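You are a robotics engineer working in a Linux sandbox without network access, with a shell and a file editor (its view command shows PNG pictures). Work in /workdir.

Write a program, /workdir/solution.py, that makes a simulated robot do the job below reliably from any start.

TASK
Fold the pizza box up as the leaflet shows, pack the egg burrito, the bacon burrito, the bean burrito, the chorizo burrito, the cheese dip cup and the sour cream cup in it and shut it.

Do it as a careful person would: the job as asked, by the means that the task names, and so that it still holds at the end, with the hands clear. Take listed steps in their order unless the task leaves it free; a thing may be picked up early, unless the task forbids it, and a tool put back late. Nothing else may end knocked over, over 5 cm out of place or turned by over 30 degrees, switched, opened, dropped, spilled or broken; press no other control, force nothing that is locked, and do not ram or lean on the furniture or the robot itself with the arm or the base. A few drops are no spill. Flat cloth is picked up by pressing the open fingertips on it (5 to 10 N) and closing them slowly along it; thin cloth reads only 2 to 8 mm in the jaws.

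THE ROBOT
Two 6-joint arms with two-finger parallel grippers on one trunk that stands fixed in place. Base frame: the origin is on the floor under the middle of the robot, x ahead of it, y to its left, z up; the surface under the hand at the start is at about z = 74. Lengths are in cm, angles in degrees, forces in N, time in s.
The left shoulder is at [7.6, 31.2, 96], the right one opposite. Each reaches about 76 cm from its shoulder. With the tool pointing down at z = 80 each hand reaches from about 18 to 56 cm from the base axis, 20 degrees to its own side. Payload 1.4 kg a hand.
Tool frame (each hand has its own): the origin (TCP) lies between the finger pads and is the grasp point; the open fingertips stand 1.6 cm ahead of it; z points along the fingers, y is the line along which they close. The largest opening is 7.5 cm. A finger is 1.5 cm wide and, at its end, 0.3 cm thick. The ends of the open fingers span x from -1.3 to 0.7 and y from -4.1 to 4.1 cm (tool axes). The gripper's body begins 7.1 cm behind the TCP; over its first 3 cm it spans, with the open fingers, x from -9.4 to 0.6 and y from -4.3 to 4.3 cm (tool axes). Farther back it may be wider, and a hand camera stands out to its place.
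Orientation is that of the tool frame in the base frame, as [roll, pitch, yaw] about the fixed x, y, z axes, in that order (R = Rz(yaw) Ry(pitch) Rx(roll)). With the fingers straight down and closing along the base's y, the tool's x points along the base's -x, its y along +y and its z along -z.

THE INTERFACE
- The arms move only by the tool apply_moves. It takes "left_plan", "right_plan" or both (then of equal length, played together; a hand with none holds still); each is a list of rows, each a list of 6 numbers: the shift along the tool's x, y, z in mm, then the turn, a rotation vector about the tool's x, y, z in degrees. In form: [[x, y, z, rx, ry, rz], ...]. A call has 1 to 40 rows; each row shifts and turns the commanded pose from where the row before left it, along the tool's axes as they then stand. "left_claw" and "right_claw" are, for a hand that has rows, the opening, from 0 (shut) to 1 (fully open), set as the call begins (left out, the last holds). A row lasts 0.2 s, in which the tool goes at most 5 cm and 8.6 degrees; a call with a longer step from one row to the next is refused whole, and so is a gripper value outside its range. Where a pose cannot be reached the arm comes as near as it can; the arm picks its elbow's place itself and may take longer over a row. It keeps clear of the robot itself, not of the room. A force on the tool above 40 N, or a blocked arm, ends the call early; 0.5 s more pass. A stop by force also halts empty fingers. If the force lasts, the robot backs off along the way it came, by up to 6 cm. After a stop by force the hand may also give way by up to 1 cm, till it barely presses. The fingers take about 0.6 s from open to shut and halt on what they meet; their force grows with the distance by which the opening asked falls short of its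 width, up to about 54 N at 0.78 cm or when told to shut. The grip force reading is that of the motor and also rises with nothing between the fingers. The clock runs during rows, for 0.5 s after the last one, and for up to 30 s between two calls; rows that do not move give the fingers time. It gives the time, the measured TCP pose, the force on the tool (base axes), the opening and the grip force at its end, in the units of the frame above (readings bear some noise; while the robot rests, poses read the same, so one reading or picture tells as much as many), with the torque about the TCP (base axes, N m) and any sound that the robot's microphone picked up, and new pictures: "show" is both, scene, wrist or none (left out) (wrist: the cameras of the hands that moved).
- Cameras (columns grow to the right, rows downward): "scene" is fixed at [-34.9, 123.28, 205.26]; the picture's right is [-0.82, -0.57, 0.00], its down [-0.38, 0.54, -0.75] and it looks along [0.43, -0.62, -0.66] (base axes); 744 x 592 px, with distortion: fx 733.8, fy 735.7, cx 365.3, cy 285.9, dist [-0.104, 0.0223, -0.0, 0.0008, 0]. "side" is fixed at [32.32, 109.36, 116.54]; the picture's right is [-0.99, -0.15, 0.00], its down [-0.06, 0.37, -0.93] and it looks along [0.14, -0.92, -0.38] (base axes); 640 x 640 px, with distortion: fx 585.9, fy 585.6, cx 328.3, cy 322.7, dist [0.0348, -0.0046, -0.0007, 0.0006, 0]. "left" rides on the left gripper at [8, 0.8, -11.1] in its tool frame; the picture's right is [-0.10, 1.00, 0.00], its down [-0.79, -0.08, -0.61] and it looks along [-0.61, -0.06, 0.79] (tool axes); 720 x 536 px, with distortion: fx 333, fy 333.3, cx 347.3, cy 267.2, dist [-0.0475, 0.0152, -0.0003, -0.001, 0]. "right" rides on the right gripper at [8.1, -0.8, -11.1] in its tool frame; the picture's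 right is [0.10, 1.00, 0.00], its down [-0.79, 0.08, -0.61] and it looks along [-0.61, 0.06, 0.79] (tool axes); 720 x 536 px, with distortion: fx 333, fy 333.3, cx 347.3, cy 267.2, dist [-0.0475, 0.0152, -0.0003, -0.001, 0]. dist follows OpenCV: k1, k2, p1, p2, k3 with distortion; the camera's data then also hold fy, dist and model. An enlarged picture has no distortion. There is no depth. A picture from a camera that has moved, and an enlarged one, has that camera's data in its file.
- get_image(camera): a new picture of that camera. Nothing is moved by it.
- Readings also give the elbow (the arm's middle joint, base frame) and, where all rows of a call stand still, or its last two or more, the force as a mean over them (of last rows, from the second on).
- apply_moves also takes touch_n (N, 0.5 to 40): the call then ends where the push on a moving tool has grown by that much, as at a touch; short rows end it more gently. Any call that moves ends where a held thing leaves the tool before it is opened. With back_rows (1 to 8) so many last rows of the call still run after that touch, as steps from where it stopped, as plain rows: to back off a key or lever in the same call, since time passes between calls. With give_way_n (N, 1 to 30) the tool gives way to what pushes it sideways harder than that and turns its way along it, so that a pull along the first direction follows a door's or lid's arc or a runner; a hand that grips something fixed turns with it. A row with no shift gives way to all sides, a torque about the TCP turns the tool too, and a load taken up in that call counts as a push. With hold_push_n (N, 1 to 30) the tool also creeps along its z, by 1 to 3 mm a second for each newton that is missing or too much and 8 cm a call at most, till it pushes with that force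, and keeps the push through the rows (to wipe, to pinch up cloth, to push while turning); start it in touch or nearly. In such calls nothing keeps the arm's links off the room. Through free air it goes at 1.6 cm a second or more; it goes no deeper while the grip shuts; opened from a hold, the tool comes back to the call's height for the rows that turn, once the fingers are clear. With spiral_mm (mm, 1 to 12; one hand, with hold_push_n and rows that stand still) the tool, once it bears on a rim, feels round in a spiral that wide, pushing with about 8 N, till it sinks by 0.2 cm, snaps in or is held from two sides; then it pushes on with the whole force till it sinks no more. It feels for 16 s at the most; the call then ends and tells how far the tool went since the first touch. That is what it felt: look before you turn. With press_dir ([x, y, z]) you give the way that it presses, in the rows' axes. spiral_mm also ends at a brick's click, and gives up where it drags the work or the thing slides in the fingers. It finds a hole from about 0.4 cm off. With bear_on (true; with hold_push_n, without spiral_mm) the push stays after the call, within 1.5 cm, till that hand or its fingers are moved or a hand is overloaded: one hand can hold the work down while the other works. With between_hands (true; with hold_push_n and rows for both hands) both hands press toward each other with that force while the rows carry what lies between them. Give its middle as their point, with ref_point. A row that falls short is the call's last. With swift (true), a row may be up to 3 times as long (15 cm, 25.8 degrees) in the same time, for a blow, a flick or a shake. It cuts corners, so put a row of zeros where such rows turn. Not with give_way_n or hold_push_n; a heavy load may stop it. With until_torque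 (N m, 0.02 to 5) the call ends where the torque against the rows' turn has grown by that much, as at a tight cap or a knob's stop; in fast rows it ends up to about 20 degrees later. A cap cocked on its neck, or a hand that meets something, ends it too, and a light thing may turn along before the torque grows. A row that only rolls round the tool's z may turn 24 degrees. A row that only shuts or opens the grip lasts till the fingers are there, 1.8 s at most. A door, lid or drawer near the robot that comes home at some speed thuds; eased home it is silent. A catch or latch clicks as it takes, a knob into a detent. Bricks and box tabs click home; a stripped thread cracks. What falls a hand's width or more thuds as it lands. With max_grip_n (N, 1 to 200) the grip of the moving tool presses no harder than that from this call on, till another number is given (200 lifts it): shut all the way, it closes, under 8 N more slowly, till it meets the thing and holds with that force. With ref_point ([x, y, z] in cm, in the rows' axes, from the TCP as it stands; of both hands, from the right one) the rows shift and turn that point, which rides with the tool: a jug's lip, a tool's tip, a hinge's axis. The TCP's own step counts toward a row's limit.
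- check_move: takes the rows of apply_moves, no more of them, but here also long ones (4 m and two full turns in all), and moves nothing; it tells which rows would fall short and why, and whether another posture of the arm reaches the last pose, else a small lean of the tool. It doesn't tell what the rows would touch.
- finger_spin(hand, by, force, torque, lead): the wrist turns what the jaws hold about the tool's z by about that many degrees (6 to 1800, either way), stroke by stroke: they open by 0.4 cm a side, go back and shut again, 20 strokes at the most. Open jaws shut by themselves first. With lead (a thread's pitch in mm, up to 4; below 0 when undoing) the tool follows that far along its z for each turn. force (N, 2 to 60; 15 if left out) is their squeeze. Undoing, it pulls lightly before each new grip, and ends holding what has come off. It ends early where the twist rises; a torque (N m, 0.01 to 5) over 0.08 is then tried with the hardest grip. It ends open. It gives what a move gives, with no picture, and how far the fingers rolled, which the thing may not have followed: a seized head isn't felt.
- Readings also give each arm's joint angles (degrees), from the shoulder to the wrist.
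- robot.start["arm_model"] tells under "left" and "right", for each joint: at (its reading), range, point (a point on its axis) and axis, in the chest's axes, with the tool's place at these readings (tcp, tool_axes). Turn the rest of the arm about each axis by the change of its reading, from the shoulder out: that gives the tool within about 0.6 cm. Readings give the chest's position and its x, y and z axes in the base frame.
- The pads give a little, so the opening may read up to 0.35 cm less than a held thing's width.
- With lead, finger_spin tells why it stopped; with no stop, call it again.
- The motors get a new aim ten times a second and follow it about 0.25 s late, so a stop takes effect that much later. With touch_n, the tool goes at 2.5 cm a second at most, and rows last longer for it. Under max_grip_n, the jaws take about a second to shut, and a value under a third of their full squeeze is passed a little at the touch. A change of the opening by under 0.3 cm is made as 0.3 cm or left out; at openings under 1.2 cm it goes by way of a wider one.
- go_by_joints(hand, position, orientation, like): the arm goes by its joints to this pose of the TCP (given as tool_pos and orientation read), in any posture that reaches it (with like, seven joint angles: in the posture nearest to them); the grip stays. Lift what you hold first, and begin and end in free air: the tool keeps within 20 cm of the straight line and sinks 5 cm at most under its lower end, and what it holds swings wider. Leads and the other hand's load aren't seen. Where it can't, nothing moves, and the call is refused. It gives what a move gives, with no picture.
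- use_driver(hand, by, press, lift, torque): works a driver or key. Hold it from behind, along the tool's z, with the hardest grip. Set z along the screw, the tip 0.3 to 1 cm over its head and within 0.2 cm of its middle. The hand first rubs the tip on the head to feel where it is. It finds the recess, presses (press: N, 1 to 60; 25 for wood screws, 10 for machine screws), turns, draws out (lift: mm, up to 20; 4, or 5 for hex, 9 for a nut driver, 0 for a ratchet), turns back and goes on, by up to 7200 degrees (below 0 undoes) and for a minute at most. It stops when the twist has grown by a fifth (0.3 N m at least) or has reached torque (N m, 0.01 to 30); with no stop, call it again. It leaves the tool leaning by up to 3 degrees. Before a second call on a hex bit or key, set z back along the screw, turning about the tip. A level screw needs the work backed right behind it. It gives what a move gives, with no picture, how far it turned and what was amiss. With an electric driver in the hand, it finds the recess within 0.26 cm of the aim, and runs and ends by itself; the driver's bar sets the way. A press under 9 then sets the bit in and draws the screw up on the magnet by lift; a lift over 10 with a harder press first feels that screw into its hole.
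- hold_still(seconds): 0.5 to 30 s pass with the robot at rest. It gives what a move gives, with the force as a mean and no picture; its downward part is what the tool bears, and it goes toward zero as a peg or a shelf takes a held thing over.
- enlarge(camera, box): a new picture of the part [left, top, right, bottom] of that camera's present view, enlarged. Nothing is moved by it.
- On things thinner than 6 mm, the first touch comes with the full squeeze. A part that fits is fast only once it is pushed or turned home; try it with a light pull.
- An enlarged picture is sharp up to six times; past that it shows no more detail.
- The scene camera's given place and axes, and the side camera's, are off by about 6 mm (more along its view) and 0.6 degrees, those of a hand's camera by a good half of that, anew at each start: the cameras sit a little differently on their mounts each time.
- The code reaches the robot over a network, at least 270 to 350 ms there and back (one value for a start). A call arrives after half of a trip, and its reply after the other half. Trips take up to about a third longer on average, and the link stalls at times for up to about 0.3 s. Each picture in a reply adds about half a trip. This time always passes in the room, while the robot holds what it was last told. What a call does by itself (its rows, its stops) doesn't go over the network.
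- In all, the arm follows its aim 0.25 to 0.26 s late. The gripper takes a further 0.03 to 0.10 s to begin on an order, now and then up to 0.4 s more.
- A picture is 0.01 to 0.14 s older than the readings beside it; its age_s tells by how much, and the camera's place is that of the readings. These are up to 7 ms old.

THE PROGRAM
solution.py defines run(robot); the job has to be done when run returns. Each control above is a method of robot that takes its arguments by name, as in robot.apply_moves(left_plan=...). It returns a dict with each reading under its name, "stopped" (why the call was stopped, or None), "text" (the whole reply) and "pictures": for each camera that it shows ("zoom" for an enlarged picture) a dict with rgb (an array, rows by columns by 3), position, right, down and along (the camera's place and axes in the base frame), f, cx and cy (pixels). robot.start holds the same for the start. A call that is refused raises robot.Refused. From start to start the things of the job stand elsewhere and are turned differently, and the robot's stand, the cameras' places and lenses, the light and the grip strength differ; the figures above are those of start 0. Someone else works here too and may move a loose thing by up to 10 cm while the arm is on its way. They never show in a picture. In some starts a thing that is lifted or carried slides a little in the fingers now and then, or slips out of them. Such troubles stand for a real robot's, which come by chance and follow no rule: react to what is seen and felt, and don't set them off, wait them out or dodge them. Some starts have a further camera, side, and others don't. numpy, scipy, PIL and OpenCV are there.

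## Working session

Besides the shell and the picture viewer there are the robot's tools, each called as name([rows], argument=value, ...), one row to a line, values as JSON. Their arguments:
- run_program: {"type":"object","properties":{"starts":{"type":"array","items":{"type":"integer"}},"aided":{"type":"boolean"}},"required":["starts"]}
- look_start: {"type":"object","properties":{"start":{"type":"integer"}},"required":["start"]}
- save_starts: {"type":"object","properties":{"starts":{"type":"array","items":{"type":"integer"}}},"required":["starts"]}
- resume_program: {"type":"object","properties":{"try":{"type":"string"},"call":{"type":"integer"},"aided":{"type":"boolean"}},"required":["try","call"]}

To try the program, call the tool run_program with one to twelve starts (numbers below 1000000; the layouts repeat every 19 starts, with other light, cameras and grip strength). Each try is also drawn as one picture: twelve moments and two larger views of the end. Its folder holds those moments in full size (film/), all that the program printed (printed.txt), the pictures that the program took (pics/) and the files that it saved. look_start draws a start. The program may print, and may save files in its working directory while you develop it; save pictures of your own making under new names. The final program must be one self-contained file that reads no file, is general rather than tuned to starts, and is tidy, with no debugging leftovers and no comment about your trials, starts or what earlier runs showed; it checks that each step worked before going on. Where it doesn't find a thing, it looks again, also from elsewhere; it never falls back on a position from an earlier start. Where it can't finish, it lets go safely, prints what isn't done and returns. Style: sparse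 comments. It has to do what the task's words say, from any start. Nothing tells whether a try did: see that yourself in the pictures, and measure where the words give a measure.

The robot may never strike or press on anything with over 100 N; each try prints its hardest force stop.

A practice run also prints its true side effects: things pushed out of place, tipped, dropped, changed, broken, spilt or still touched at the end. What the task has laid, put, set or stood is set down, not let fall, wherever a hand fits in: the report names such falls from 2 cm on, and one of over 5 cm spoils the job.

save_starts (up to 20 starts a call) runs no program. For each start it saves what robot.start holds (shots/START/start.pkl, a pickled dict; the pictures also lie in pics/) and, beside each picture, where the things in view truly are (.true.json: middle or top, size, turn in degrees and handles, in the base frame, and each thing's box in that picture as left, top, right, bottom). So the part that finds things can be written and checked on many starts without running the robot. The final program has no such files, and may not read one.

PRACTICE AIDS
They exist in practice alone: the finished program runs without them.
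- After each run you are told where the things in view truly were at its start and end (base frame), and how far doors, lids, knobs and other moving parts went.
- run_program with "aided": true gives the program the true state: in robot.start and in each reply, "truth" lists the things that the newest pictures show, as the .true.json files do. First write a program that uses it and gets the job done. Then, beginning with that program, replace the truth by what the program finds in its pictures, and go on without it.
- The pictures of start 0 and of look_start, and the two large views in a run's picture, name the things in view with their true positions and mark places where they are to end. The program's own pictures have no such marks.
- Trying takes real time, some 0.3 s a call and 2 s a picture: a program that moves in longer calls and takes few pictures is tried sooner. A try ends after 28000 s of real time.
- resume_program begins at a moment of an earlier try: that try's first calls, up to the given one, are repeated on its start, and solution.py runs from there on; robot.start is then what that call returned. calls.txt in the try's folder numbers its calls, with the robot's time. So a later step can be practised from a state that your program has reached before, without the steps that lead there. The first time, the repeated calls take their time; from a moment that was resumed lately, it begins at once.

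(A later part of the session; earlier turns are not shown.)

```bash
cd /workdir; cat dev/src/1_geom.py dev/src/2_vision.py
```

```text
"""Fold the pizza box as the leaflet shows, pack four burritos and two cups, and shut it."""
import math
import re
from collections import namedtuple

import cv2
import numpy as np
from scipy.optimize import least_squares
from scipy.spatial.transform import Rotation

TABLE = 74.0
U, V, UP = np.eye(3)
DOWN = np.diag([-1., 1., -1.])
TIP = np.array([-.3, 0., 1.6])
BURRITOS = ('egg burrito', 'bacon burrito', 'bean burrito', 'chorizo burrito')
CUPS = ('cheese dip cup', 'sour cream cup')
SIZES = {**{name: np.array([11.2, 4.2, 3.6]) for name in BURRITOS}, **{name: np.array([4.4, 4.4, 3.5]) for name in CUPS}}


class Failed(Exception):
    """A step did not work."""


# ---------------------------------------------------------------- geometry

def turn(axis, degrees):
    v = np.asarray(axis, float) * np.radians(degrees)[..., None]
    return Rotation.from_rotvec(v.reshape(-1, 3)).as_matrix().reshape(*v.shape[:-1], 3, 3)


def rotvec(R):
    return np.degrees(Rotation.from_matrix(R.reshape(-1, 3, 3)).as_rotvec()).reshape(*R.shape[:-2], 3)


def pose(p=(0, 0, 0), R=np.eye(3)):
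    p = np.asarray(p, float)
    T = np.zeros((*np.broadcast_shapes(p.shape[:-1], R.shape[:-2]), 4, 4))
    T[..., :3, :3], T[..., :3, 3], T[..., 3, 3] = R, p, 1
    return T


def pos(T):
    return T[..., :3, 3]


def rot(T):
    return T[..., :3, :3]


def spin(R, v):
    return (R @ np.asarray(v, float)[..., None])[..., 0]


def at(T, p):
    return spin(rot(T), p) + pos(T)


def inverse(T):
    R = np.swapaxes(rot(T), -1, -2)
    return pose(-spin(R, pos(T)), R)


def norm(v):
    return np.linalg.norm(v, axis=-1)


def unit(v):
    return v / np.maximum(norm(v), 1e-9)[..., None]


def touch(point, R, spot=TIP):
    """The tool pose that puts a spot of the tool on the point."""
    return pose(np.asarray(point, float) - spin(R, spot), R)


def blend(A, B, share):
    share = np.asarray(share, float)[..., None]
    change = rotvec(np.swapaxes(rot(A), -1, -2) @ rot(B))
    return pose(pos(A) + (pos(B) - pos(A)) * share, rot(A) @ turn(change * share, 1.))


def flat(x, y, yaw, z=TABLE):
    return pose((x, y, z), turn(UP, yaw))


def yaw_of(T):
    return math.degrees(math.atan2(T[1, 0], T[0, 0]))


def sin(degrees):
    return np.sin(np.radians(degrees))


def cos(degrees):
    return np.cos(np.radians(degrees))


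def grid(*values):
    return [g.ravel().astype(float) for g in np.meshgrid(*values, indexing='ij')]


# ---------------------------------------------------------------- the blank

def mirrored(half):
    return half + [(-x, y) for x, y in half[::-1]]


def flipped(outline):
    return [(-x, y) for x, y in outline[::-1]]


EAR = [(.35, 0), (5.45, 0), (5.45, 4.1), (4.4, 6.), (.35, 6.)]
WING = [(.45, 0), (19.8, 0), (18., 4.65), (5.8, 4.65), (4.1, 4), (2.55, 3), (1.4, 2), (.7, 1)]
# panel: parent, hinge point and heading on the parent, outline (along the hinge, outward)
PANELS = {
    'base': (None, (0, 0), 0, mirrored([(10.15, -10.66), (10.15, 10.66)])),
    'far side': ('base', (10.15, 0), -90, mirrored([(10.3, 0), (10.3, 5.55)])),
    'near side': ('base', (-10.15, 0), 90, mirrored([(10.3, 0), (10.3, 5.55)])),
    'far front ear': ('far side', (10.3, 0), -90, flipped(EAR)),
    'far back ear': ('far side', (-10.3, 0), 90, EAR),
    'near front ear': ('near side', (-10.3, 0), 90, EAR),
    'near back ear': ('near side', (10.3, 0), -90, flipped(EAR)),
    'front': ('base', (0, -10.66), 180, mirrored([(10.25, 0), (10.25, 5.48)])),
    'top': ('front', (0, 5.48), 0, mirrored([(10., 0), (10., .7)])),
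    'inner': ('top', (0, .7), 0, mirrored([(9.9, 0), (9.7, 5.3)])),
    'back': ('base', (0, 10.66), 0, mirrored([(10.25, 0), (10.25, 5.5)])),
    'lid': ('back', (0, 5.5), 0, mirrored([(9.7, 0), (9.7, 20.3)])),
    'far wing': ('lid', (9.7, 0), -90, flipped(WING)),
    'near wing': ('lid', (-9.7, 0), 90, WING),
    'flap': ('lid', (0, 20.3), 0, mirrored([(9.1, 0), (7.9, 4.75)])),
}
NAMES = list(PANELS)
CARD = .15
MOUNTS = np.array([flat(*hinge, heading, 0 if parent else CARD) for parent, hinge, heading, _ in PANELS.values()])
OUTLINES = [np.array(panel[3], float) for panel in PANELS.values()]


def panel_frames(angles):
    """The panels' frames in the box frame (u away from the robot, v toward the lid)."""
    frames = MOUNTS @ pose(R=turn(U, angles))
    for i, (parent, *_) in enumerate(PANELS.values()):
        if parent:
            frames[..., i, :, :] = frames[..., NAMES.index(parent), :, :] @ frames[..., i, :, :]
    return frames
# ---------------------------------------------------------------- pictures

class View:
    """A picture with its camera, whose pose errs about a pivot: the tool, or else the camera itself."""

    def __init__(self, picture, arm=None):
        axes = np.column_stack([picture['right'], picture['down'], picture['along']])
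        self.pivot, self.mount = pose(picture['position'], Rotation.from_matrix(axes).as_matrix()), np.eye(4)
        if arm:
            self.reading = arm.reading
            self.pivot, self.mount = arm.true(arm.reading), pose(arm.shift) @ inverse(arm.reading) @ self.pivot
        self.focus = np.array([picture['f'], picture.get('fy') or picture['f']])
        self.middle = np.array([picture['cx'], picture['cy']])
        dist = picture.get('dist')
        self.dist = np.zeros(5) if dist is None else np.asarray(dist, float)
        self.rgb = np.asarray(picture['rgb'])
        smooth = cv2.GaussianBlur(self.rgb.astype(np.float32), (0, 0), .9) + 4
        self.light = np.log(smooth.mean(2))
        self.warmth = np.log(smooth[..., 0] / smooth[..., 2])
        self.green = np.log(smooth[..., 1] ** 2 / (smooth[..., 0] * smooth[..., 2]))

    def camera(self, error=np.zeros(6)):
        return self.pivot @ small_pose(error) @ self.mount

    def pixels(self, p):
        """Where points in the camera's frame appear."""
        xy = np.clip(p[..., :2] / np.maximum(p[..., 2:], 1e-3), -1.6, 1.6)
        x, y, r2 = xy[..., 0], xy[..., 1], (xy ** 2).sum(-1)
        k1, k2, p1, p2, k3 = self.dist[:5]
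        skew = np.stack([2 * p1 * x * y + p2 * (r2 + 2 * x * x), p1 * (r2 + 2 * y * y) + 2 * p2 * x * y], -1)
        return (xy * (1 + r2 * (k1 + r2 * (k2 + r2 * k3)))[..., None] + skew) * self.focus + self.middle

    def rays(self, pixels):
        ray = np.concatenate([(pixels - self.middle) / self.focus, np.ones_like(pixels[..., :1], float)], -1)
        for _ in range(6):
            ray[..., :2] += (pixels - self.pixels(ray)) / self.focus
        return ray

    def inside(self, pixels, rim=3):
        return ((pixels > rim) & (pixels < np.array(self.light.shape[::-1]) - 1 - rim)).all(-1)

    @staticmethod
    def read(image, pixels):
        pixels = pixels.astype(np.float32)
        return cv2.remap(image, pixels[..., 0], pixels[..., 1], cv2.INTER_LINEAR, borderMode=cv2.BORDER_REPLICATE)


def small_pose(error):
    return pose(error[..., 3:], turn(error[..., :3], 1.))


def edge_samples(step=.45):
    panel, point, along = [], [], []
    for i, outline in enumerate(OUTLINES):
        for a, b in zip(outline, np.roll(outline, -1, 0)):
            count = max(1, round(norm(b - a) / step))
            for share in (np.arange(count) + .5) / count:
                panel.append(i)
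                point.append([*(a + (b - a) * share), 0])
                along.append([*unit(b - a), 0])
    return np.array(panel), np.array(point), np.array(along)


EDGE_PANEL, EDGE_POINT, EDGE_ALONG = edge_samples()
# A state is: the camera's error (6), the box's x, y, z, its tilts and yaw, and the panels' angles.
ERROR, PLACE, ANGLES = slice(0, 6), slice(6, 12), slice(12, None)


def box_pose(place):
    return pose(place[..., :3], turn(UP, place[..., 5]) @ turn(U, place[..., 3]) @ turn(V, place[..., 4]))


def frames_in_camera(view, state):
    box = inverse(view.camera(state[..., ERROR])) @ box_pose(state[..., PLACE])
    return box[..., None, :, :] @ panel_frames(state[..., ANGLES])


def card_depth(frames, rays):
    """How far along each ray from the camera it meets card, in lengths of the ray."""
    depth = np.full(len(rays), np.inf)
    for back, outline in zip(inverse(frames), OUTLINES):
        eye, way = pos(back), rays @ rot(back).T
        far = -eye[2] / np.where(abs(way[:, 2]) < 1e-9, 1e-9, way[:, 2])
        offset = (eye + way * far[:, None])[:, None, :2] - outline
        side = unit(np.roll(outline, -1, 0) - outline)
        within = (side[:, 0] * offset[..., 1] - side[:, 1] * offset[..., 0] > -.05).all(1)
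        depth = np.where(within & (far > 0), np.minimum(depth, far), depth)
    return depth


def outline_in_view(view, frames):
    """The edge samples that stand against the background: panel, point on it, pixel and outward direction."""
    own = frames[EDGE_PANEL]
    point = at(own, EDGE_POINT)
    across = unit(np.cross(spin(rot(own), EDGE_ALONG), point))
    across *= np.sign((across * spin(rot(own), np.cross(EDGE_ALONG, UP))).sum(1))[:, None]
    local = EDGE_POINT + UP * CARD * np.sign((across * own[:, :3, 2]).sum(1))[:, None]
    point = at(own, local)
    pixel = view.pixels(point)
    tangent = unit(view.pixels(point + .1 * spin(rot(own), EDGE_ALONG)) - pixel)
    normal = tangent[:, ::-1] * [1, -1]
    normal *= np.sign((normal * (view.pixels(point + .1 * across) - pixel)).sum(1))[:, None]
    free = np.isinf(card_depth(frames, point + .12 * across)) & np.isinf(card_depth(frames, point + .6 * across))
    keep = free & (point[:, 2] > 3) & view.inside(pixel)
    return EDGE_PANEL[keep], local[keep], pixel[keep], normal[keep]


def card_edges(view, pixel, normal, reach):
    """How much each place along the normals looks like the step from card to table, and whether it can be seen."""
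    steps = np.arange(-reach - 2, reach + 3.)
    line = pixel[:, None] + normal[:, None] * steps[:, None]
    warmth, light = view.read(view.warmth, line), view.read(view.light, line)
    seen = view.inside(line[:, 4:]) & (light[:, 4:] > np.percentile(view.light[::8, ::8], 85) - .85)
    return np.clip((warmth[:, :-4] - warmth[:, 4:] - .1) / .25, 0, 2) * seen, seen


Fit = namedtuple('Fit', 'state doubt agree disagree')


def fit_box(view, start, spread, widths=(24, 16, 11, 7, 5, 3.5, 2.5, 2, 1.6)):
    """The state near the start that lays the box's outline on the picture."""
    state, free = start.copy(), np.flatnonzero(spread)
    agree = disagree = 0
    normal_matrix = np.diag(spread[free] ** -2.)
    for width in widths:
        panel, local, pixel, normal = outline_in_view(view, frames_in_camera(view, state))
        if len(panel) < 10:
            break
        reach = int(width * 2.5) + 2
        steps = np.arange(-reach, reach + 1.)
        edge, seen = card_edges(view, pixel, normal, reach)
        peak = (edge ** .5 * np.exp(-.5 * (steps / width) ** 2)).argmax(1)
        near = edge ** 2 * (abs(steps - steps[peak, None]) <= 4)
        offset = near @ steps / (near.sum(1) + 1e-9)
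        strength = np.minimum(np.sqrt(near.max(1)), 1)
        trials = np.tile(state, (len(free) + 1, 1))
        trials[np.arange(len(free)) + 1, free] += .02
        moved = view.pixels(at(frames_in_camera(view, trials)[:, panel], local))
        slope = ((moved[1:] - moved[0]) * normal).sum(-1).T / .02
        change = np.zeros(len(free))
        for _ in range(5):
            miss = offset - slope @ change
            weight = strength / (1 + (miss / width) ** 2) ** 2 / (width * 1.5) ** 2
            normal_matrix = slope.T @ (slope * weight[:, None]) + np.diag(spread[free] ** -2.)
            change = np.linalg.solve(normal_matrix, slope.T @ (weight * offset) + (start - state)[free] / spread[free] ** 2)
        state[free] += change
        good = (strength > .3) & (abs(miss) < 2)
        agree, disagree = good.sum(), (~good & seen[:, reach]).sum()
    doubt = np.zeros((len(state), len(state)))
    doubt[np.ix_(free, free)] = np.linalg.inv(normal_matrix)
    return Fit(state, doubt, agree, disagree)


def mount_shift(view, opening):
    """How far a hand's camera sits from its given place, from the two fingertips seen against the table."""
    tips = np.array([(.5, side * (opening / 2 + .18), 1.6) for side in (-1, 1)])
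    seen = []
    for x, y in view.pixels(at(inverse(view.mount), tips)).astype(int):
        patch = np.exp(view.light[y - 30:y + 40, x - 30:x + 30])
        ground, finger = np.median(patch[:12]), np.percentile(patch[-20:], 15)
        if finger > .6 * ground or patch[:12].min() < .75 * ground:
            return None
        rows, columns = np.nonzero(patch < (ground + finger) / 2)
        seen.append((x - 30 + columns[rows < rows.min() + 4].mean(), y - 30 + rows.min() - .5))
    rays = unit(view.rays(np.array(seen)) @ rot(view.mount).T)
    sideways = np.eye(3) - rays[:, :, None] * rays[:, None]
    shift = np.linalg.solve(sideways.sum(0) + .005 * np.eye(3), spin(sideways, tips - pos(view.mount)).sum(0))
    return shift if norm(shift) < 1.6 else None
```

```bash
cd /workdir; cat dev/src/3_arm.py dev/src/4_cell.py
```

```text
# ---------------------------------------------------------------- the arms

LOWEST = np.array([-148, -88, 2, -88, 2, -118.])
HIGHEST = np.array([173, 118, 175, 88, 178, 118.])
STIFFNESS = np.array([80, 80, 80, 10, 10, 10.])  # N m per radian
FRICTION = np.array([.25, .8, .55, .55, .5, .4])  # degrees by which a moving joint trails
FLANGE = np.array([[0, 0, 1.], [0, 1, 0], [-1, 0, 0]])
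# Balls (x, y, z, radius) that cover a finger, the rest of the hand, and the links behind it.
FINGER = np.array([(-.3, .2, 1., .6), (-.4, .5, -.8, .9), (-.8, 1., -3, 1.3), (-3, .6, -3.8, 1.1),
                   (-1, 1.5, -6, 1.6), (-4.4, 1.5, -6.3, 1.6), (-7.8, 1.5, -6.8, 1.5)])
HAND = np.array([(x, y, -9, 2.) for x in (-7.8, -4.4, -1) for y in (-2.8, 2.8)]
                + [(-4.4, 0, -12, 3.8), (-4.4, 0, -16.6, 3.8), (4, 0, -11.5, 1.3), (9.2, .8, -12, 2.7)])
LINKS = {3: np.array([(0, 0, 0, 4.4), (7.2, 0, 4.8, 4.4)]),
         2: np.array([(0, 0, 0, 5.2), (3, 0, 6, 4.6)] + [(x, 0, 6, 4.8) for x in (8, 12, 16, 20)]),
         1: np.array([(0, 0, z, 5.) for z in (11, 16, 21)])}
TIP_BALLS, FINGER_BALLS = 4, 2 * len(FINGER)


class Arm:
    """Kinematics and give of one arm, and what was last asked of it."""

    def __init__(self, name):
        self.name, self.side = name, 1 if name == 'left' else -1
        self.base = np.array([6., 30. * self.side, 96.])
        self.aim = self.sent = self.reading = None
        self.opening, self.grip, self.twist = 7.5, 0., np.zeros(3)
        self.trail = np.zeros(6)
        self.offsets = np.zeros(6)  # true joint angles less their readings
        self.bias = np.zeros(3)  # what the last picture showed of the error that is left
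        self.shift = np.zeros(3)  # the camera's place less its given place
        self.load = None

    @property
    def pose(self):
        return pose(self.bias) @ self.true(self.reading)

    @property
    def goal(self):
        return pose(self.bias) @ self.true(self.aim)

    def true(self, reading, offsets=None):
        return self.links(self.joints(reading)[0] + (self.offsets if offsets is None else offsets))[-1]

    def as_read(self, T):
        return self.links(self.joints(pose(-self.bias) @ T)[0] - self.offsets)[-1]

    def bearing(self, p):
        return np.degrees(np.arctan2(p[..., 1] - self.base[1], p[..., 0] - self.base[0]))

    def joints(self, T):
        """The joint angles for tool poses, and the degrees left to the nearest limit."""
        wrist = at(T, (-4.4, 0, -16.63))
        swing = self.bearing(wrist)
        R = turn(UP, -swing) @ rot(T)
        yaw = np.degrees(np.arcsin(np.clip(R[..., 1, 2], -1, 1)))
        pitch = np.degrees(np.arctan2(-R[..., 2, 2], R[..., 0, 2]))
        left = np.swapaxes(turn(V, pitch) @ turn(UP, yaw) @ FLANGE, -1, -2) @ R
        roll = np.degrees(np.arctan2(left[..., 1, 0], left[..., 0, 0]))
        out = norm((wrist - self.base)[..., :2]) - 2 - 7.4 * cos(pitch)
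        high = wrist[..., 2] - self.base[2] + 7.4 * sin(pitch)
        upper, fore, span = 26.4, math.hypot(24.5, 6), np.hypot(out, high)
        lift = np.degrees(np.arctan2(high, out)
                          + np.arccos(np.clip((upper ** 2 + span ** 2 - fore ** 2) / (2 * upper * span), -1, 1)))
        drop = np.degrees(np.arctan2(high - upper * sin(lift), out - upper * cos(lift)) - math.atan2(6, 24.5))
        q = np.stack([-self.side * swing, 90 - lift, lift - drop, pitch + drop,
                      90 + self.side * yaw, -self.side * roll], -1)
        read = q - self.offsets
        return q, np.minimum(4 * (upper + fore - span) - 4, np.minimum(read - LOWEST, HIGHEST - read).min(-1))

    def links(self, q):
        """The frames of the six joints and of the tool."""
        steps = [pose(self.base, turn(UP, -self.side * q[..., 0])), pose((2, 0, 0), turn(V, q[..., 1])),
                 pose((0, 0, 26.4), turn(V, q[..., 2] - 90)), pose((24.5, 0, 6), turn(V, q[..., 3])),
                 pose((7.4, 0, 0), turn(UP, self.side * (q[..., 4] - 90)) @ FLANGE),
                 pose(R=turn(UP, -self.side * q[..., 5])), pose((4.4, 0, 16.63))]
        frames = steps[:1]
        for step in steps[1:]:
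            frames.append(frames[-1] @ step)
        return frames

    def levers(self, q, point):
        """The joints' torques for each newton along x, y and z at the point."""
        axes = (-self.side * UP, V, V, V, -self.side * U, -self.side * UP)
        return np.stack([np.cross(spin(rot(frame), axis), (point - pos(frame)) / 100)
                         for frame, axis in zip(self.links(q), axes)], -2)

    def pushing(self, T, force, spot=TIP):
        """The pose to ask for, so that the soft arm stays at T while a spot of the tool pushes with the force."""
        q = self.joints(T)[0]
        return self.links(q + np.degrees(spin(self.levers(q, at(T, spot)), force) / STIFFNESS))[-1]

    def force(self):
        """The push at the fingertips, from how far the joints fall short."""
        q, weight = self.joints(self.reading)[0], 1 / np.array([.4, .7, 1., .1, .1, .1])
        torque = np.radians(self.joints(self.aim)[0] - q) * STIFFNESS
        return np.linalg.lstsq(self.levers(q, at(self.reading, TIP)) * weight[:, None], torque * weight, rcond=None)[0]

    def balls(self, q, opening):
        frames = self.links(q)
        fingers = np.stack([(FINGER + [0, opening / 2, 0, 0]) * [1, side, 1, 1] for side in (-1, 1)], 1).reshape(-1, 4)
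        parts = [(frames[-1], fingers), (frames[-1], HAND * [1, self.side, 1, 1])]
        parts += [(frames[i], balls) for i, balls in LINKS.items()]
        if self.load is not None:
            parts.append((frames[-1], self.load))
        middles = [balls[:, :3] @ np.swapaxes(rot(T), -1, -2) + pos(T)[..., None, :] for T, balls in parts]
        return np.concatenate(middles, -2), np.concatenate([balls[:, 3] for _, balls in parts])


def block_gap(middles, radii, block):
    frame, half = block
    return (norm(np.maximum(abs((middles - pos(frame)) @ rot(frame)) - half, 0)) - radii).min(-1)


def ball_gap(middles, radii, others, other_radii):
    squares = (middles ** 2).sum(-1)[..., None] + (others ** 2).sum(-1) - 2 * middles @ others.T
    return (np.sqrt(np.maximum(squares, 0)) - radii[:, None] - other_radii).min((-1, -2))


def upright(heading, lean=0., toward=0.):
    """The tool pointing down with its camera toward the heading, then leant to point toward another one."""
    return turn(spin(turn(UP, toward), -V), lean) @ turn(UP, np.asarray(heading, float) + 180) @ DOWN


def stances(leans=(0, 12, 24, 36), step=30):
    heading, lean, toward = grid(range(0, 360, step), leans, range(0, 360, 30))
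    keep = (lean > 0) | (toward == 0)
    return upright(heading[keep], lean[keep], toward[keep]), lean[keep]


CROSSBAR = pose((4, 0, 87.75)), np.array([12.6, 45, 4.25])


def calibrate(arms, sightings, place):
    """Set the joints' offsets from pictures of the box: (arm, view, fit). Gives the box's place."""
    slop = np.diag(np.square([.4, .4, .4, .2, .2, .2]))
    weights = [np.linalg.cholesky(np.linalg.inv(fit.doubt[ERROR, ERROR] + slop)).T for _, _, fit in sightings]

    def misses(x):
        parts = [x[:12] / np.tile([.6, 2.5, 2.5, 4, 3, 3], 2), (x[12:] - place[[0, 1, 5]]) / 4]
        for (arm, view, fit), weight in zip(sightings, weights):
            tool = arm.true(view.reading, x[:12].reshape(2, 6)[arms.index(arm)])
            error = inverse(view.pivot) @ box_pose(fit.state[PLACE]) @ inverse(flat(*x[12:])) @ tool
            parts.append(weight @ (np.concatenate([rotvec(rot(error)), pos(error)]) - fit.state[ERROR]))
        return np.concatenate(parts)

    x = least_squares(misses, np.concatenate([np.zeros(12), place[[0, 1, 5]]]), loss='soft_l1', max_nfev=15).x
    for arm, offsets in zip(arms, x[:12].reshape(2, 6)):
        arm.offsets = offsets
    return np.array([x[12], x[13], TABLE, 0, 0, x[14]])
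# ---------------------------------------------------------------- moving about

class Cell:
    """The robot, what is known of the things before it, and safe moves among them."""

    def __init__(self, robot):
        self.robot = robot
        self.left, self.right = self.arms = Arm('left'), Arm('right')
        self.place, self.angles = None, np.zeros(len(NAMES))
        self.items, self.leaflet = {}, None
        self.random = np.random.default_rng(0)
        self.note(robot.start)
        for arm in self.arms:
            self.take_over(arm)

    @property
    def box(self):
        return box_pose(self.place)

    def other(self, arm):
        return self.right if arm is self.left else self.left

    def angle(self, panel):
        return self.angles[NAMES.index(panel)]

    def expect(self, panel, angle):
        self.angles[NAMES.index(panel)] = angle

    def note(self, reply):
        for arm in self.arms:
            turned = Rotation.from_euler('xyz', reply[arm.name + '_orientation'], degrees=True)
            arm.reading = pose(reply[arm.name + '_tool_pos'], turned.as_matrix())
            arm.opening, arm.grip = reply[arm.name + '_gripper_width'], reply[arm.name + '_gripper_force']
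            arm.twist = rot(arm.reading).T @ reply[arm.name + '_wrist_torque']

    def take_over(self, arm):
        """Make the commanded pose a known one."""
        arm.aim = arm.sent = arm.reading
        arm.trail = np.zeros(6)
        orientation = Rotation.from_matrix(rot(arm.aim)).as_euler('xyz', degrees=True)
        try:
            self.note(self.robot.go_by_joints(hand=arm.name, position=pos(arm.aim).tolist(), orientation=orientation.tolist(),
                                              like=np.insert(arm.joints(arm.aim)[0], 2, 0).tolist()))
        except self.robot.Refused:
            pass

    def move(self, arm, way, rows=None, opening=None, squeeze=None, speed=3., swing=6.5):
        """Lead the tool through the poses. Tells whether it came through without a stop."""
        way = arm.as_read(np.reshape(way, (-1, 4, 4)))
        aims, last = [], arm.aim
        for goal, least in zip(way, np.broadcast_to(rows or 1, len(way))):
            count = max(least, math.ceil(norm(pos(goal) - pos(last)) / speed),
                        math.ceil(norm(rotvec(rot(last).T @ rot(goal))) / swing))
            aims += list(blend(last, goal, np.arange(1, count + 1) / count))
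            last = goal
        options = {} if squeeze is None else {'max_grip_n': squeeze}
        if opening is not None:
            options[arm.name + '_claw'] = float(np.clip(opening / 7.5, 0, 1))
        while aims:
            reply = self.play(arm, aims[:40], options)
            if not reply['stopped']:
                aims = aims[40:]
            elif 'held thing left' in reply['stopped'] and arm.load is None:
                aims = aims[int(re.search(r'row (\d+)', reply['stopped']).group(1)):] or aims[-1:]
            else:
                return False
            if 'out of reach' in reply['text']:
                return False
        return True

    def play(self, arm, aims, options):
        plan = []
        for aim in aims:
            before, q = arm.joints(np.array([arm.aim, aim]))[0]
            arm.trail = np.clip(arm.trail + np.clip((q - before) / .3, -1, 1), -1, 1)
            goal = arm.links(np.clip(q + arm.trail * FRICTION, LOWEST + .5, HIGHEST - .5))[-1]
            step = inverse(arm.sent) @ goal
            shift, swing = pos(step), rotvec(rot(step))
            share = min(1, 4.9 / max(norm(shift), 1e-6), 8.5 / max(norm(swing), 1e-6))
            plan.append([round(float(x), 4) for x in (*(shift * share * 10), *(swing * share))])
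            arm.aim, arm.sent = aim, arm.sent @ pose(shift * share, turn(swing * share, 1.))
        reply = self.robot.apply_moves(**{arm.name + '_plan': plan}, **options)
        self.note(reply)
        if 'now the measured one' in reply['text']:
            arm.aim = arm.sent = arm.reading
            arm.trail = np.zeros(6)
        return reply

    def set_grip(self, arm, opening, squeeze=200, rows=4):
        return self.move(arm, arm.goal, rows, opening, squeeze)

    def settle(self, arm, goal, within=.2):
        """Bring the free tool onto the pose."""
        self.move(arm, goal)
        for _ in range(3):
            miss = pos(goal) - pos(arm.pose)
            if norm(miss) < within:
                break
            self.move(arm, pose(miss * .6) @ arm.goal, 2)

    # ---- clearance

    def panel_blocks(self, skip=()):
        if self.place is None:
            return []
        return [(frame @ pose((*(outline.max(0) + outline.min(0)) / 2, 0)), np.array([*np.ptp(outline, axis=0) / 2, CARD]))
                for name, frame, outline in zip(NAMES, self.box @ panel_frames(self.angles), OUTLINES)
                if name not in skip]

    def item_blocks(self, skip=()):
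        return [(flat(*spot, TABLE + SIZES[name][2] / 2), SIZES[name] / 2)
                for name, spot in self.items.items() if name not in skip]

    def own_room(self, arm, way, opening, others):
        """The room left to the joints' limits, the crossbar and the other arm."""
        q, slack = arm.joints(way)
        middles, radii = arm.balls(q, opening)
        room = np.minimum((slack - 2) / 3, block_gap(middles, radii, CROSSBAR) - .8)
        if others is None:
            others = [self.other(arm).pose, self.other(arm).goal]
        for T in others:
            other = self.other(arm)
            room = np.minimum(room, ball_gap(middles, radii, *other.balls(other.joints(T)[0], 5.)) - 2.2)
        return room, middles, radii

    def room(self, arm, way, opening=0., skip=(), free=FINGER_BALLS, others=None):
        """The least clearance at each pose, in cm. The first so many balls of the fingers may touch card."""
        room, middles, radii = self.own_room(arm, way, opening, others)
        room = np.minimum(room, (middles[..., TIP_BALLS:, 2] - radii[TIP_BALLS:]).min(-1) - TABLE + 1)
        for block in self.item_blocks(skip):
            room = np.minimum(room, block_gap(middles, radii, block) - .4)
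        if self.leaflet is not None:
            room = np.minimum(room, block_gap(middles, radii, self.leaflet) - .5)
        for block in self.panel_blocks(skip):
            room = np.minimum(room, block_gap(middles[..., free:, :], radii[free:], block) + .3 * (free > 0))
        return room

    def choose(self, arm, ways, cost, force=None, spot=TIP, others=None, **options):
        """The best of the ways (by stance, then by step) and its score, which is below -20 if it is barred."""
        room = self.room(arm, ways, others=others, **options).min(1)
        if force is not None:
            loaded = self.own_room(arm, arm.pushing(ways, force, spot), options.get('opening', 0.), others)[0]
            room = np.minimum(room, loaded.min(1) + .5)
        score = np.minimum(room, 2.5) - cost + np.where(room < 0, room * 10 - 30, 0)
        return int(score.argmax()), score.max()

    def pick_way(self, arm, ways, cost, force=None, **options):
        best, score = self.choose(arm, ways, cost, force, **options)
        if score < -42:
            raise Failed(f'the {arm.name} hand has no room')
        return best

    def travel(self, arm, goal, opening=None):
        """Go through free air to the pose, round whatever is in the way."""
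        if norm(pos(arm.aim) - pos(arm.reading)) > 2.5:
            self.move(arm, arm.pose, 4)
        start, end = arm.joints(np.array([arm.goal, goal]))[0]
        wide = max(arm.opening, opening or 0)
        shares = np.linspace(0, 1, 9)[:, None]
        for scatter in (0, 8, 16, 28, 40):
            count = 120 if scatter else 1
            noise = self.random.normal(size=(count, 2, 6)) * [1, .7, .7, 1, .8, .8] * scatter
            noise += self.random.normal(size=(count, 1, 6)) * scatter * .7 + np.array([0, -.5, -.3, 0, 0, 0]) * scatter
            vias = start + (end - start) * np.array([[.25], [.75]]) + noise
            knots = np.concatenate([np.tile(start, (count, 1, 1)), vias, np.tile(end, (count, 1, 1))], 1)
            q = (knots[:, :-1, None] + (knots[:, 1:] - knots[:, :-1])[:, :, None] * shares).reshape(count, -1, 6)
            way = arm.links(np.clip(q, LOWEST + arm.offsets, HIGHEST + arm.offsets))[-1]
            room = np.minimum(self.room(arm, way, wide, free=0), pos(way)[..., 2] - TABLE - 2)
            # Close to either end, the way need not be roomier than that end is.
            need = np.minimum(room[:, :1] - .3 + .35 * norm(pos(way) - pos(way[:, :1])),
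                              room[:, -1:] - .3 + .35 * norm(pos(way) - pos(way[:, -1:])))
            short = np.maximum(np.minimum(need, 1.8) - room, 0).max(1)
            best = (short * 100 + norm(np.diff(pos(way), axis=1)).sum(1) + .1 * norm(np.diff(q, axis=1)).sum(1)).argmin()
            if short[best] < .02 * scatter + .01:
                break
        else:
            raise Failed(f'no free way for the {arm.name} hand')
        knots, way = np.clip(knots[best], LOWEST + arm.offsets + 1, HIGHEST + arm.offsets - 1), []
        for a, b in zip(knots, knots[1:]):
            ends = arm.links(np.array([a, b]))[-1]
            count = math.ceil(max(abs(b - a).max() / 5, norm(pos(ends[1]) - pos(ends[0])) / 2.6, .1))
            way += list(arm.links(a + (b - a) * np.arange(1, count + 1)[:, None] / count)[-1])
        if not self.move(arm, way, opening=opening,
                         squeeze=None if opening is None else 200, speed=4., swing=7.5):
            raise Failed(f'the {arm.name} hand was stopped on its way')

    def park(self, arm):
        """Out to the arm's own side, clear of the work."""
        x, y, z = grid((26, 30), (40, 46, 52), (96, 102))
        spots = np.column_stack([x, y * arm.side, z])
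        ways = pose(spots, upright(arm.bearing(spots) + 180))[:, None]
        self.travel(arm, ways[self.choose(arm, ways, abs(y - 46) * .02, opening=7.5, free=0)[0], 0])
```

```bash
cd /workdir; cat dev/src/5_eyes.py dev/src/6_fold.py dev/src/7_pack.py
```

```text
class Eyes(Cell):
    pass
# ---------------------------------------------------------------- folding

# Points along the edges of the two shut fingers.
SHUT_FINGERS = np.array([(x, side * (.3 + .3 * back), 1.6 - back) for back in np.arange(0, 6, .5)
                         for x in (.55, -1. - .25 * back - .07 * back ** 2) for side in (-1, 1)])


WINGS = ('near wing', 'far wing')


def at_rest(angle):
    """Where a crease springs back to from this angle."""
    return .62 * angle - 10


class Folder(Eyes):
    """The steps of the leaflet."""

    def frames_of(self, panel, angles):
        states = np.tile(self.angles, (len(angles), 1))
        states[:, NAMES.index(panel)] = angles
        return self.box @ panel_frames(states)[:, NAMES.index(panel)]

    def against(self, panel, angles, spot, R):
        """Poses (by stance, then by angle) in which the shut fingers lie against the panel's outer face."""
        frames = self.frames_of(panel, angles)
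        local = np.swapaxes(rot(frames), -1, -2) @ R[:, None]
        points = (SHUT_FINGERS - TIP) @ np.swapaxes(local, -1, -2) + [*spot, 0]
        outline = OUTLINES[NAMES.index(panel)]
        side, offset = np.roll(outline, -1, 0) - outline, points[..., None, :2] - outline
        over = (side[:, 0] * offset[..., 1] - side[:, 1] * offset[..., 0] > 0).all(-1)
        depth = np.where(over, points[..., 2], 0).max(-1) + CARD
        return frames @ touch(np.array([*spot, 0]) - UP * depth[..., None], local), frames[:, :3, 2]

    def push_to(self, arm, goal, way, newtons, most):
        """Push the tool to the goal against a load of about so many newtons, harder while it lags."""
        for _ in range(4):
            lag = (at(goal, TIP) - at(arm.pose, TIP)) @ way
            if lag < .15 or newtons >= most:
                break
            newtons = min(most, newtons + min(1.5, lag * 1.4))
            self.move(arm, arm.pushing(goal, way * newtons), 2)
        return lag

    def press(self, arm, spots, newtons, avoid):
        """Hold the card down at one of the spots, clear of the other hand's poses."""
        R, lean = stances()
        spots = at(self.box, np.array(spots, float))
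        ways = touch(spots[:, None, None] + np.outer([7, 0], UP), R[:, None]).reshape(-1, 2, 4, 4)
        way = ways[self.pick_way(arm, ways, np.tile(lean * .02, len(spots)), np.outer([0, -newtons], UP), others=avoid, free=2)]
        self.travel(arm, way[0], 0)
        self.move(arm, [pose(UP * 1.2) @ way[1], pose(UP * -.5) @ way[1], arm.pushing(way[1], -UP * newtons)], (1, 4, 5))

    def lift_off(self, arm, opening=None, height=6.):
        """Stop pushing, let go and back away upward."""
        here = arm.pose
        self.move(arm, here, 3)
        if opening is not None:
            self.set_grip(arm, opening)
        outward = turn(UP, arm.bearing(pos(here))) @ V
        lean = np.arange(0, 31, 5.)
        ways = pose(pos(here) + UP * height * np.array([[.5], [1]]), turn(-outward, np.outer(lean, [.5, 1])) @ rot(here))
        room = self.own_room(arm, ways, arm.opening, None)[0].min(1)
        self.move(arm, ways[(np.minimum(room, .5) - lean * .01).argmax()])

    def grip_wall(self, arm, spots, avoid, moves=(np.eye(4),), gap=4.):
        """Pinch a standing wall at one of the spots (point, normal), such that the hand can follow the moves."""
        spots = np.array(spots, float)
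        which, sign, lean = grid(range(len(spots)), (1, -1), range(-42, 43, 7))
        point, normal = np.swapaxes(spots[which.astype(int)], 0, 1)
        heading = np.degrees(np.arctan2(normal[:, 1], normal[:, 0])) + 90 * sign
        grips = self.box @ pose(point, turn(normal, lean) @ upright(heading))
        ways = np.array([pose(UP * 6), np.eye(4), *moves]) @ grips[:, None]
        way = ways[self.pick_way(arm, ways, abs(lean) * .02 + which * .1, -UP * 8, others=avoid, opening=gap, skip=NAMES)]
        self.travel(arm, way[0], gap)
        self.move(arm, way[1], 4)
        self.move(arm, way[1], 5, 0, 40)
        return way[1]

    def shift_tray(self, arm, spot):
        move = pose(UP * .3) @ flat(*spot) @ inverse(self.box)
        grip = self.grip_wall(arm, [((u, -10.3, 3.6), V) for u in (0, -4, 4)], None, [move])
        self.move(arm, [pose(UP * .3) @ grip, move @ grip, pose(UP * -.4) @ move @ grip], 2, speed=1.5, swing=2.5)
        self.place = np.array([*spot[:2], TABLE, 0, 0, spot[2]])
        self.lift_off(arm, 4.)

    def box_room(self):
        """How far the card keeps from the leaflet and the loose things."""
        points = at((self.box @ panel_frames(self.angles))[EDGE_PANEL], EDGE_POINT)
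        return min(block_gap(points, 0, block) for block in [self.leaflet, *self.item_blocks()])

    def best_spot(self, spots, merit):
        """The spot for the box where merit() is highest; earlier spots are preferred."""
        place, scores = self.place, []
        for i, spot in enumerate(spots):
            self.place = np.array([*spot[:2], TABLE, 0, 0, spot[2]])
            room = self.box_room()
            scores.append(merit() + min(room, 3) * .5 - i * .02 if room > .5 else -999)
        self.place = place
        return spots[int(np.argmax(scores))]

    def carry(self, arm, spot, newtons=8):
        """Move the box, held by a wall, to the spot and bear down on it."""
        grip, move = arm.pose, flat(*spot) @ inverse(self.box)
        self.move(arm, [pose(UP * .3) @ grip, pose(UP * .3) @ move @ grip, arm.pushing(move @ grip, -UP * newtons)], 3, speed=1.5, swing=2.)
        self.place = np.array([*spot[:2], TABLE, 0, 0, spot[2]])

    def lid_edges(self):
        for panel, *how in (('near wing', [(17.2, 2.7)], (-90, -75, -60, -45, -30), 45, 105),
                            ('far wing', [(-17.2, 2.7)], (90, 75, 60, 45, 30), 45, 105),
                            ('flap', [(0, 2.5), (-4, 2.5), (4, 2.5)], (0, -20, 20, -40, 40), 0, 105)):
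            spots = self.place[[0, 1, 5]] + np.column_stack(grid((0, -3, 3), (0, -4), (0, -4, 4, -8, 8, -12, 12)))
            spot = self.best_spot(spots, lambda: self.pinch_way(self.left, panel, *how, [])[0])
            if abs(spot - self.place[[0, 1, 5]]).max() > 1:
                self.park(self.left)
                self.carry(self.right, spot)
                self.look(self.right)
            self.pinch_fold(self.left, panel, *how)

    def ear_sweep(self, arm, ear, others=None):
        angles = np.array([-14, *np.linspace(0, 162, 10)])
        R, lean = stances((0, 8, 16, 24, 32), 15)
        facing = R[:, :, 0] @ -self.box[:3, 1]
        R, cost = R[facing > .7], (lean * .04 + 3 * (1 - facing))[facing > .7]
        height = np.sign(OUTLINES[NAMES.index(ear)][0, 0]) * 3.4
        ways, normals = self.against(ear, angles, (height, 4.), R)
        ways = np.concatenate([pose(UP * 4.5) @ ways[:, :1], ways], 1)
        forces = np.vstack([np.zeros((2, 3)), normals[1:] * np.linspace(.7, 2.2, 10)[:, None]])
        best, score = self.choose(arm, ways, cost, forces, others=others, skip=[ear])
        return score, ways[best], forces

    def back_ears(self):
        ears = ('near back ear', 'far back ear')
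        plans = {arm: [self.ear_sweep(arm, ear, []) for ear in ears] for arm in self.arms}
        arm = max(self.arms, key=lambda a: min(plan[0] for plan in plans[a]))
        holder = self.other(arm)
        spots = [(u, v, .3) for u in (0, -5, 5) for v in ((24, 32) if holder is self.left else (-6,))]
        self.park(arm)
        self.press(holder, spots, 15, [T for plan in plans[arm] for T in plan[1][::3]])
        for ear in ears:
            _, way, forces = self.ear_sweep(arm, ear)
            self.travel(arm, way[0], 0)
            self.look(arm)
            self.settle(arm, way[1])
            loaded = arm.pushing(way, forces)
            self.move(arm, loaded[2:], 2)
            self.push_to(arm, way[-1], unit(forces[-1]), norm(forces[-1]), 5)
            self.look(arm)
            self.move(arm, [*loaded[-2:6:-1], way[6]])
            self.lift_off(arm)
            self.expect(ear, 92)
            self.look(arm)
        self.lift_off(holder)

    def lid_way(self, arm, slopes, radius, others=None):
        """The way of a shut hand that pushes the lid from behind, while the lid stands at these slopes."""
        slopes = np.array(slopes, float)
        angles = np.tile(self.angles, (len(slopes), 1))
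        angles[:, NAMES.index('back')] = np.minimum(slopes * .62, 90)
        angles[:, NAMES.index('lid')] = slopes - angles[:, NAMES.index('back')]
        frames = self.box @ panel_frames(angles)[:, NAMES.index('lid')]
        u, swing, roll, least = grid((0, -4, 4), range(-45, 46, 15), range(0, 360, 15), (25, 35, 45))
        drop = np.clip(slopes - 80, least[:, None], 80)
        R = rot(self.box) @ turn(UP, swing[:, None]) @ turn(U, drop - 90) @ turn(UP, roll[:, None]) @ DOWN
        ways = touch(at(frames, np.column_stack([u, u * 0 + radius, u * 0 - .5])[:, None]), R)
        return ways, abs(swing) * .015 + abs(u) * .1 + least * .02 + 2 * abs(R[:, 0, 2, 0]), frames[:, :3, 2]

    def raise_lid(self):
        arm, holder = self.left, self.right
        ways, cost, normals = self.lid_way(arm, np.linspace(12, 95, 7), 22.5)
        entry = np.array([pose(self.box[:3, 1] * 7 + UP * 1), np.eye(4)]) @ ways[:, :1]
        ways = np.concatenate([entry[:, :1], ways], 1)
        way = ways[self.pick_way(arm, ways, cost, others=[], skip=('back', 'lid', 'flap', 'near wing', 'far wing'))]
        tilt = self.box @ pose((0, -10.8, 0), turn(U, 15)) @ pose((0, 10.8, 0)) @ inverse(self.box)
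        self.park(arm)
        grip = self.grip_wall(holder, [((u, -10.3, 3.6), V) for u in (0, -4, 4)], list(way[::2]), [tilt])
        self.travel(arm, way[0], 0)
        self.move(holder, [blend(grip, tilt @ grip, .5), tilt @ grip], 4)
        self.look(arm)
        self.move(arm, way[1], 6)
        self.look(arm)
        self.move(holder, [blend(grip, tilt @ grip, .5), grip, holder.pushing(grip, -UP * 8)], 4)
        self.look(arm)
        self.move(arm, arm.pushing(way[2:], normals[1:]), 3)
        self.look(arm)
        self.move(arm, way[-2::-1], 2)
        self.expect('back', 26)
        self.expect('lid', 2)
        self.look(arm)

    def pinch_way(self, arm, panel, spots, slants, first, top, others=None):
        """The way of a hand that takes the panel by its faces and turns it: in, round, back and out."""
        which, slant, sign, cant = grid(range(len(spots)), slants, (90, -90), (0, -12, 12))
        R = turn(UP, slant) @ turn(U, 90 + cant) @ turn(UP, sign + 90)
        grips = touch(np.array([(*spot, 0) for spot in spots])[which.astype(int)], R, TIP * .6)
        angles = np.linspace(first, top, 7)
        ways = self.frames_of(panel, [first, first, *angles[1:], at_rest(top), at_rest(top)]) @ grips[:, None]
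        lying = self.frames_of(panel, [self.angle(panel)] * 2) @ grips[:, None]
        ways[:, :2] = touch(at(lying, TIP * .6), rot(ways[:, :2]), TIP * .6)
        ways[:, [0, -1]] = ways[:, [0, -1]] @ pose(UP * -5)
        best, score = self.choose(arm, ways, abs(slant - slants[0]) * .02 + abs(cant) * .05 + which * .1,
                                  others=others, opening=1., skip=[panel], free=6)
        return score, ways[best]

    def pinch_fold(self, arm, panel, spots, slants, first, top):
        score, way = self.pinch_way(arm, panel, spots, slants, first, top)
        if score < -20:
            raise Failed(f'the {arm.name} hand has no room at the {panel}')
        self.travel(arm, way[0], 4.5 + first / 25)
        self.look(arm)
        self.move(arm, way[1], 4)
        self.move(arm, way[1], 5, 0, 40)
        self.look(arm)
        self.move(arm, way[2:-2], 2)
        self.look(arm)
        self.move(arm, [*way[-4:-6:-1], way[-2]])
        self.set_grip(arm, 2.5)
        self.move(arm, way[-1], 3)
        self.expect(panel, at_rest(top))
        self.look(arm)

    def wing_sweep(self, arm, wing, others=None):
        angles = np.linspace(55, 168, 9)
        R, lean = stances((0, 10, 20, 30, 40), 15)
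        side = np.sign(OUTLINES[NAMES.index(wing)][0, 0])
        facing = R[:, :, 0] @ self.box[:3, 0] * side
        ways, normals = self.against(wing, angles, (13.5 * side, 3.7), R)
        entry = pose(self.box[:3, 0] * side * -1.8 + np.outer([4.5, 0], UP))
        ways = np.concatenate([entry @ ways[:, :1], ways], 1)
        forces = np.vstack([np.zeros((2, 3)), normals * np.linspace(1, 9, 9)[:, None]])
        best, score = self.choose(arm, ways, lean * .02 - facing + 4 * abs(R[:, :, 2] @ self.box[:3, 1] + .4), forces, others=others, skip=[wing])
        return score, ways[best], forces

    def rocked(self, degrees):
        """The box's place once the tray has tipped back about its rear crease."""
        tipped = self.box @ pose(V * 10.66, turn(U, -degrees)) @ pose(V * -10.66)
        return np.array([*pos(tipped), self.place[3] - degrees, *self.place[4:]])

    def lid_press_way(self, holder):
        """The way of a shut hand that presses the lid flat on the table, clear of the hand at the wings."""
        place, slope = self.place, self.angle('back') + self.angle('lid')
        frames = np.array([box_pose(self.rocked(slope * share)) for share in np.linspace(0, 1, 5)])
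        frames = frames @ panel_frames(self.angles)[NAMES.index('lid')]
        self.place = self.rocked(slope)
        sweeps = [self.wing_sweep(self.other(holder), wing, []) for wing in WINGS]
        R, lean = stances((0, 12, 24, 36, 45))
        u, s = grid((0, -2, 2), (9, 6, 3))
        spots = at(frames, np.column_stack([u, s, u * 0 + .2])[:, None])
        spots = np.concatenate([spots[:, :1] + UP * 4, spots], 1)
        ways = touch(spots[:, None], R[:, None]).reshape(-1, 6, 4, 4)
        best, score = self.choose(holder, ways[:, [0, -1]], (lean * .02 + (9 - s[:, None]) * .2).ravel(), np.outer([0, -22], UP),
                                  others=[T for sweep in sweeps for T in sweep[1][1::3]], skip=['lid'])
        self.place = place
        return min(score, *(sweep[0] for sweep in sweeps)), ways[best]

    def flatten_wings(self):
        arm, holder = self.left, self.right
        _, way = self.lid_press_way(holder)
        self.park(arm)
        self.lift_off(holder, 4.)
        self.travel(holder, way[0], 0)
        self.move(holder, [*way[1:], holder.pushing(way[-1], -UP * 22)], 3)
        self.place = self.rocked(self.angle('back') + self.angle('lid'))
        for wing in WINGS:
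            _, sweep, forces = self.wing_sweep(arm, wing)
            self.travel(arm, sweep[0], 0)
            self.look(arm)
            self.settle(arm, sweep[1])
            loaded = arm.pushing(sweep, forces)
            self.move(arm, loaded[2:7], 2)
            self.look(arm)
            self.move(arm, loaded[7:], 2)
            self.push_to(arm, sweep[-1], unit(forces[-1]), norm(forces[-1]), 16)
            self.look(arm)
            self.move(arm, [*arm.pushing(sweep, forces * .4)[-2:5:-1], sweep[4], sweep[3]])
            self.lift_off(arm)
            self.expect(wing, 92)
            self.look(arm)
        self.park(arm)
        self.move(holder, way[::-1], 2)
        self.place = self.rocked(self.place[3])
        self.look(holder)
# ---------------------------------------------------------------- packing and shutting

# Where each thing goes in the box frame: u, v, turn.
BERTHS = dict(zip(BURRITOS + CUPS, [(-2.9, 7.7, 0), (-2.9, 3., 0), (-2.9, -1.7, 0), (-2.9, -6.3, 0), (6., 4.2, 0), (6., -3.6, 0)]))


def grasps(name):
    """Tool poses on a thing that stands at the origin, and what speaks against each."""
    heading, pitch, roll = grid(range(0, 360, 180 if name in BURRITOS else 15), range(-48, 49, 8), (0, -10, 10, -20, 20, -30, 30))
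    R = turn(UP, heading) @ turn(U, roll) @ turn(V, pitch) @ DOWN
    height = 1.9 + abs(roll) * .02 + abs(pitch) * .004
    return touch(np.outer(height, UP), R, TIP * .55), abs(pitch) * .03 + abs(roll) * .09


class Packer(Folder):
    """Moving the food and shutting the box on it."""

    def handling(self, arm, name, spot, berth=False):
        """Every grasp of the thing with its score for taking it up, or setting it down, at the spot."""
        holds, cost = grasps(name)
        ways = pose(np.outer([8 if berth else 5, 0], UP)) @ flat(*spot, TABLE + (.9 if berth else 0)) @ holds[:, None]
        room = self.room(arm, ways, 4.7 if berth else 6.2, skip=[name], free=6 if berth else 0).min(1)
        return np.minimum(room, 1.5) - cost + np.where(room < 0, room * 10 - 30, 0)

    def transfer(self, arm, name, spot, berth=False):
        holds = grasps(name)[0]
        turns = (0, 180) if name in BURRITOS else range(0, 360, 30)
        taking = self.handling(arm, name, self.items[name])
        scores = np.array([taking + self.handling(arm, name, spot + UP * extra, berth) for extra in turns])
        extra, best = np.unravel_index(scores.argmax(), scores.shape)
        print(name, arm.name, scores.max(), holds[best, :3, 2], holds[best, :3, 0])
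        hold, spot = holds[best], spot + UP * turns[extra]
        self.travel(arm, pose(UP * 5) @ flat(*self.items[name]) @ hold, 6.4)
        self.look(arm)
        grip = flat(*self.items[name]) @ hold
        self.move(arm, pose(UP * 2.5) @ grip)
        self.settle(arm, grip)
        self.move(arm, arm.goal, 9, 0, 5.5)
        del self.items[name]
        middles = np.outer((-3.5, 0, 3.5) if name in BURRITOS else (0,), U) + UP * 1.9
        arm.load = np.column_stack([at(inverse(hold), middles), np.full(len(middles), 2.2)])
        self.move(arm, pose(UP * 4) @ grip, 4)
        self.look(arm)
        end = flat(*spot, TABLE + (.9 if berth else .1)) @ hold
        self.travel(arm, pose(UP * (7 if berth else 3)) @ end)
        self.look(arm)
        self.settle(arm, pose(UP * 3) @ end)
        self.move(arm, pose(UP * -3) @ arm.goal, 5)
        arm.load = None
        self.set_grip(arm, arm.opening + (.7 if berth else 2))
        self.move(arm, pose(UP * 7) @ arm.goal, 4)
        self.items[name] = spot
        self.look(arm)

    def pack(self):
        for name, (u, v, angle) in BERTHS.items():
            spot = np.array([*at(self.box, (u, v, 0))[:2], self.place[5] + angle])
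            arm = max(self.arms, key=lambda a: self.handling(a, name, self.items[name]).max())
            self.park(self.other(arm))
            self.transfer(arm, name, spot, True)
```

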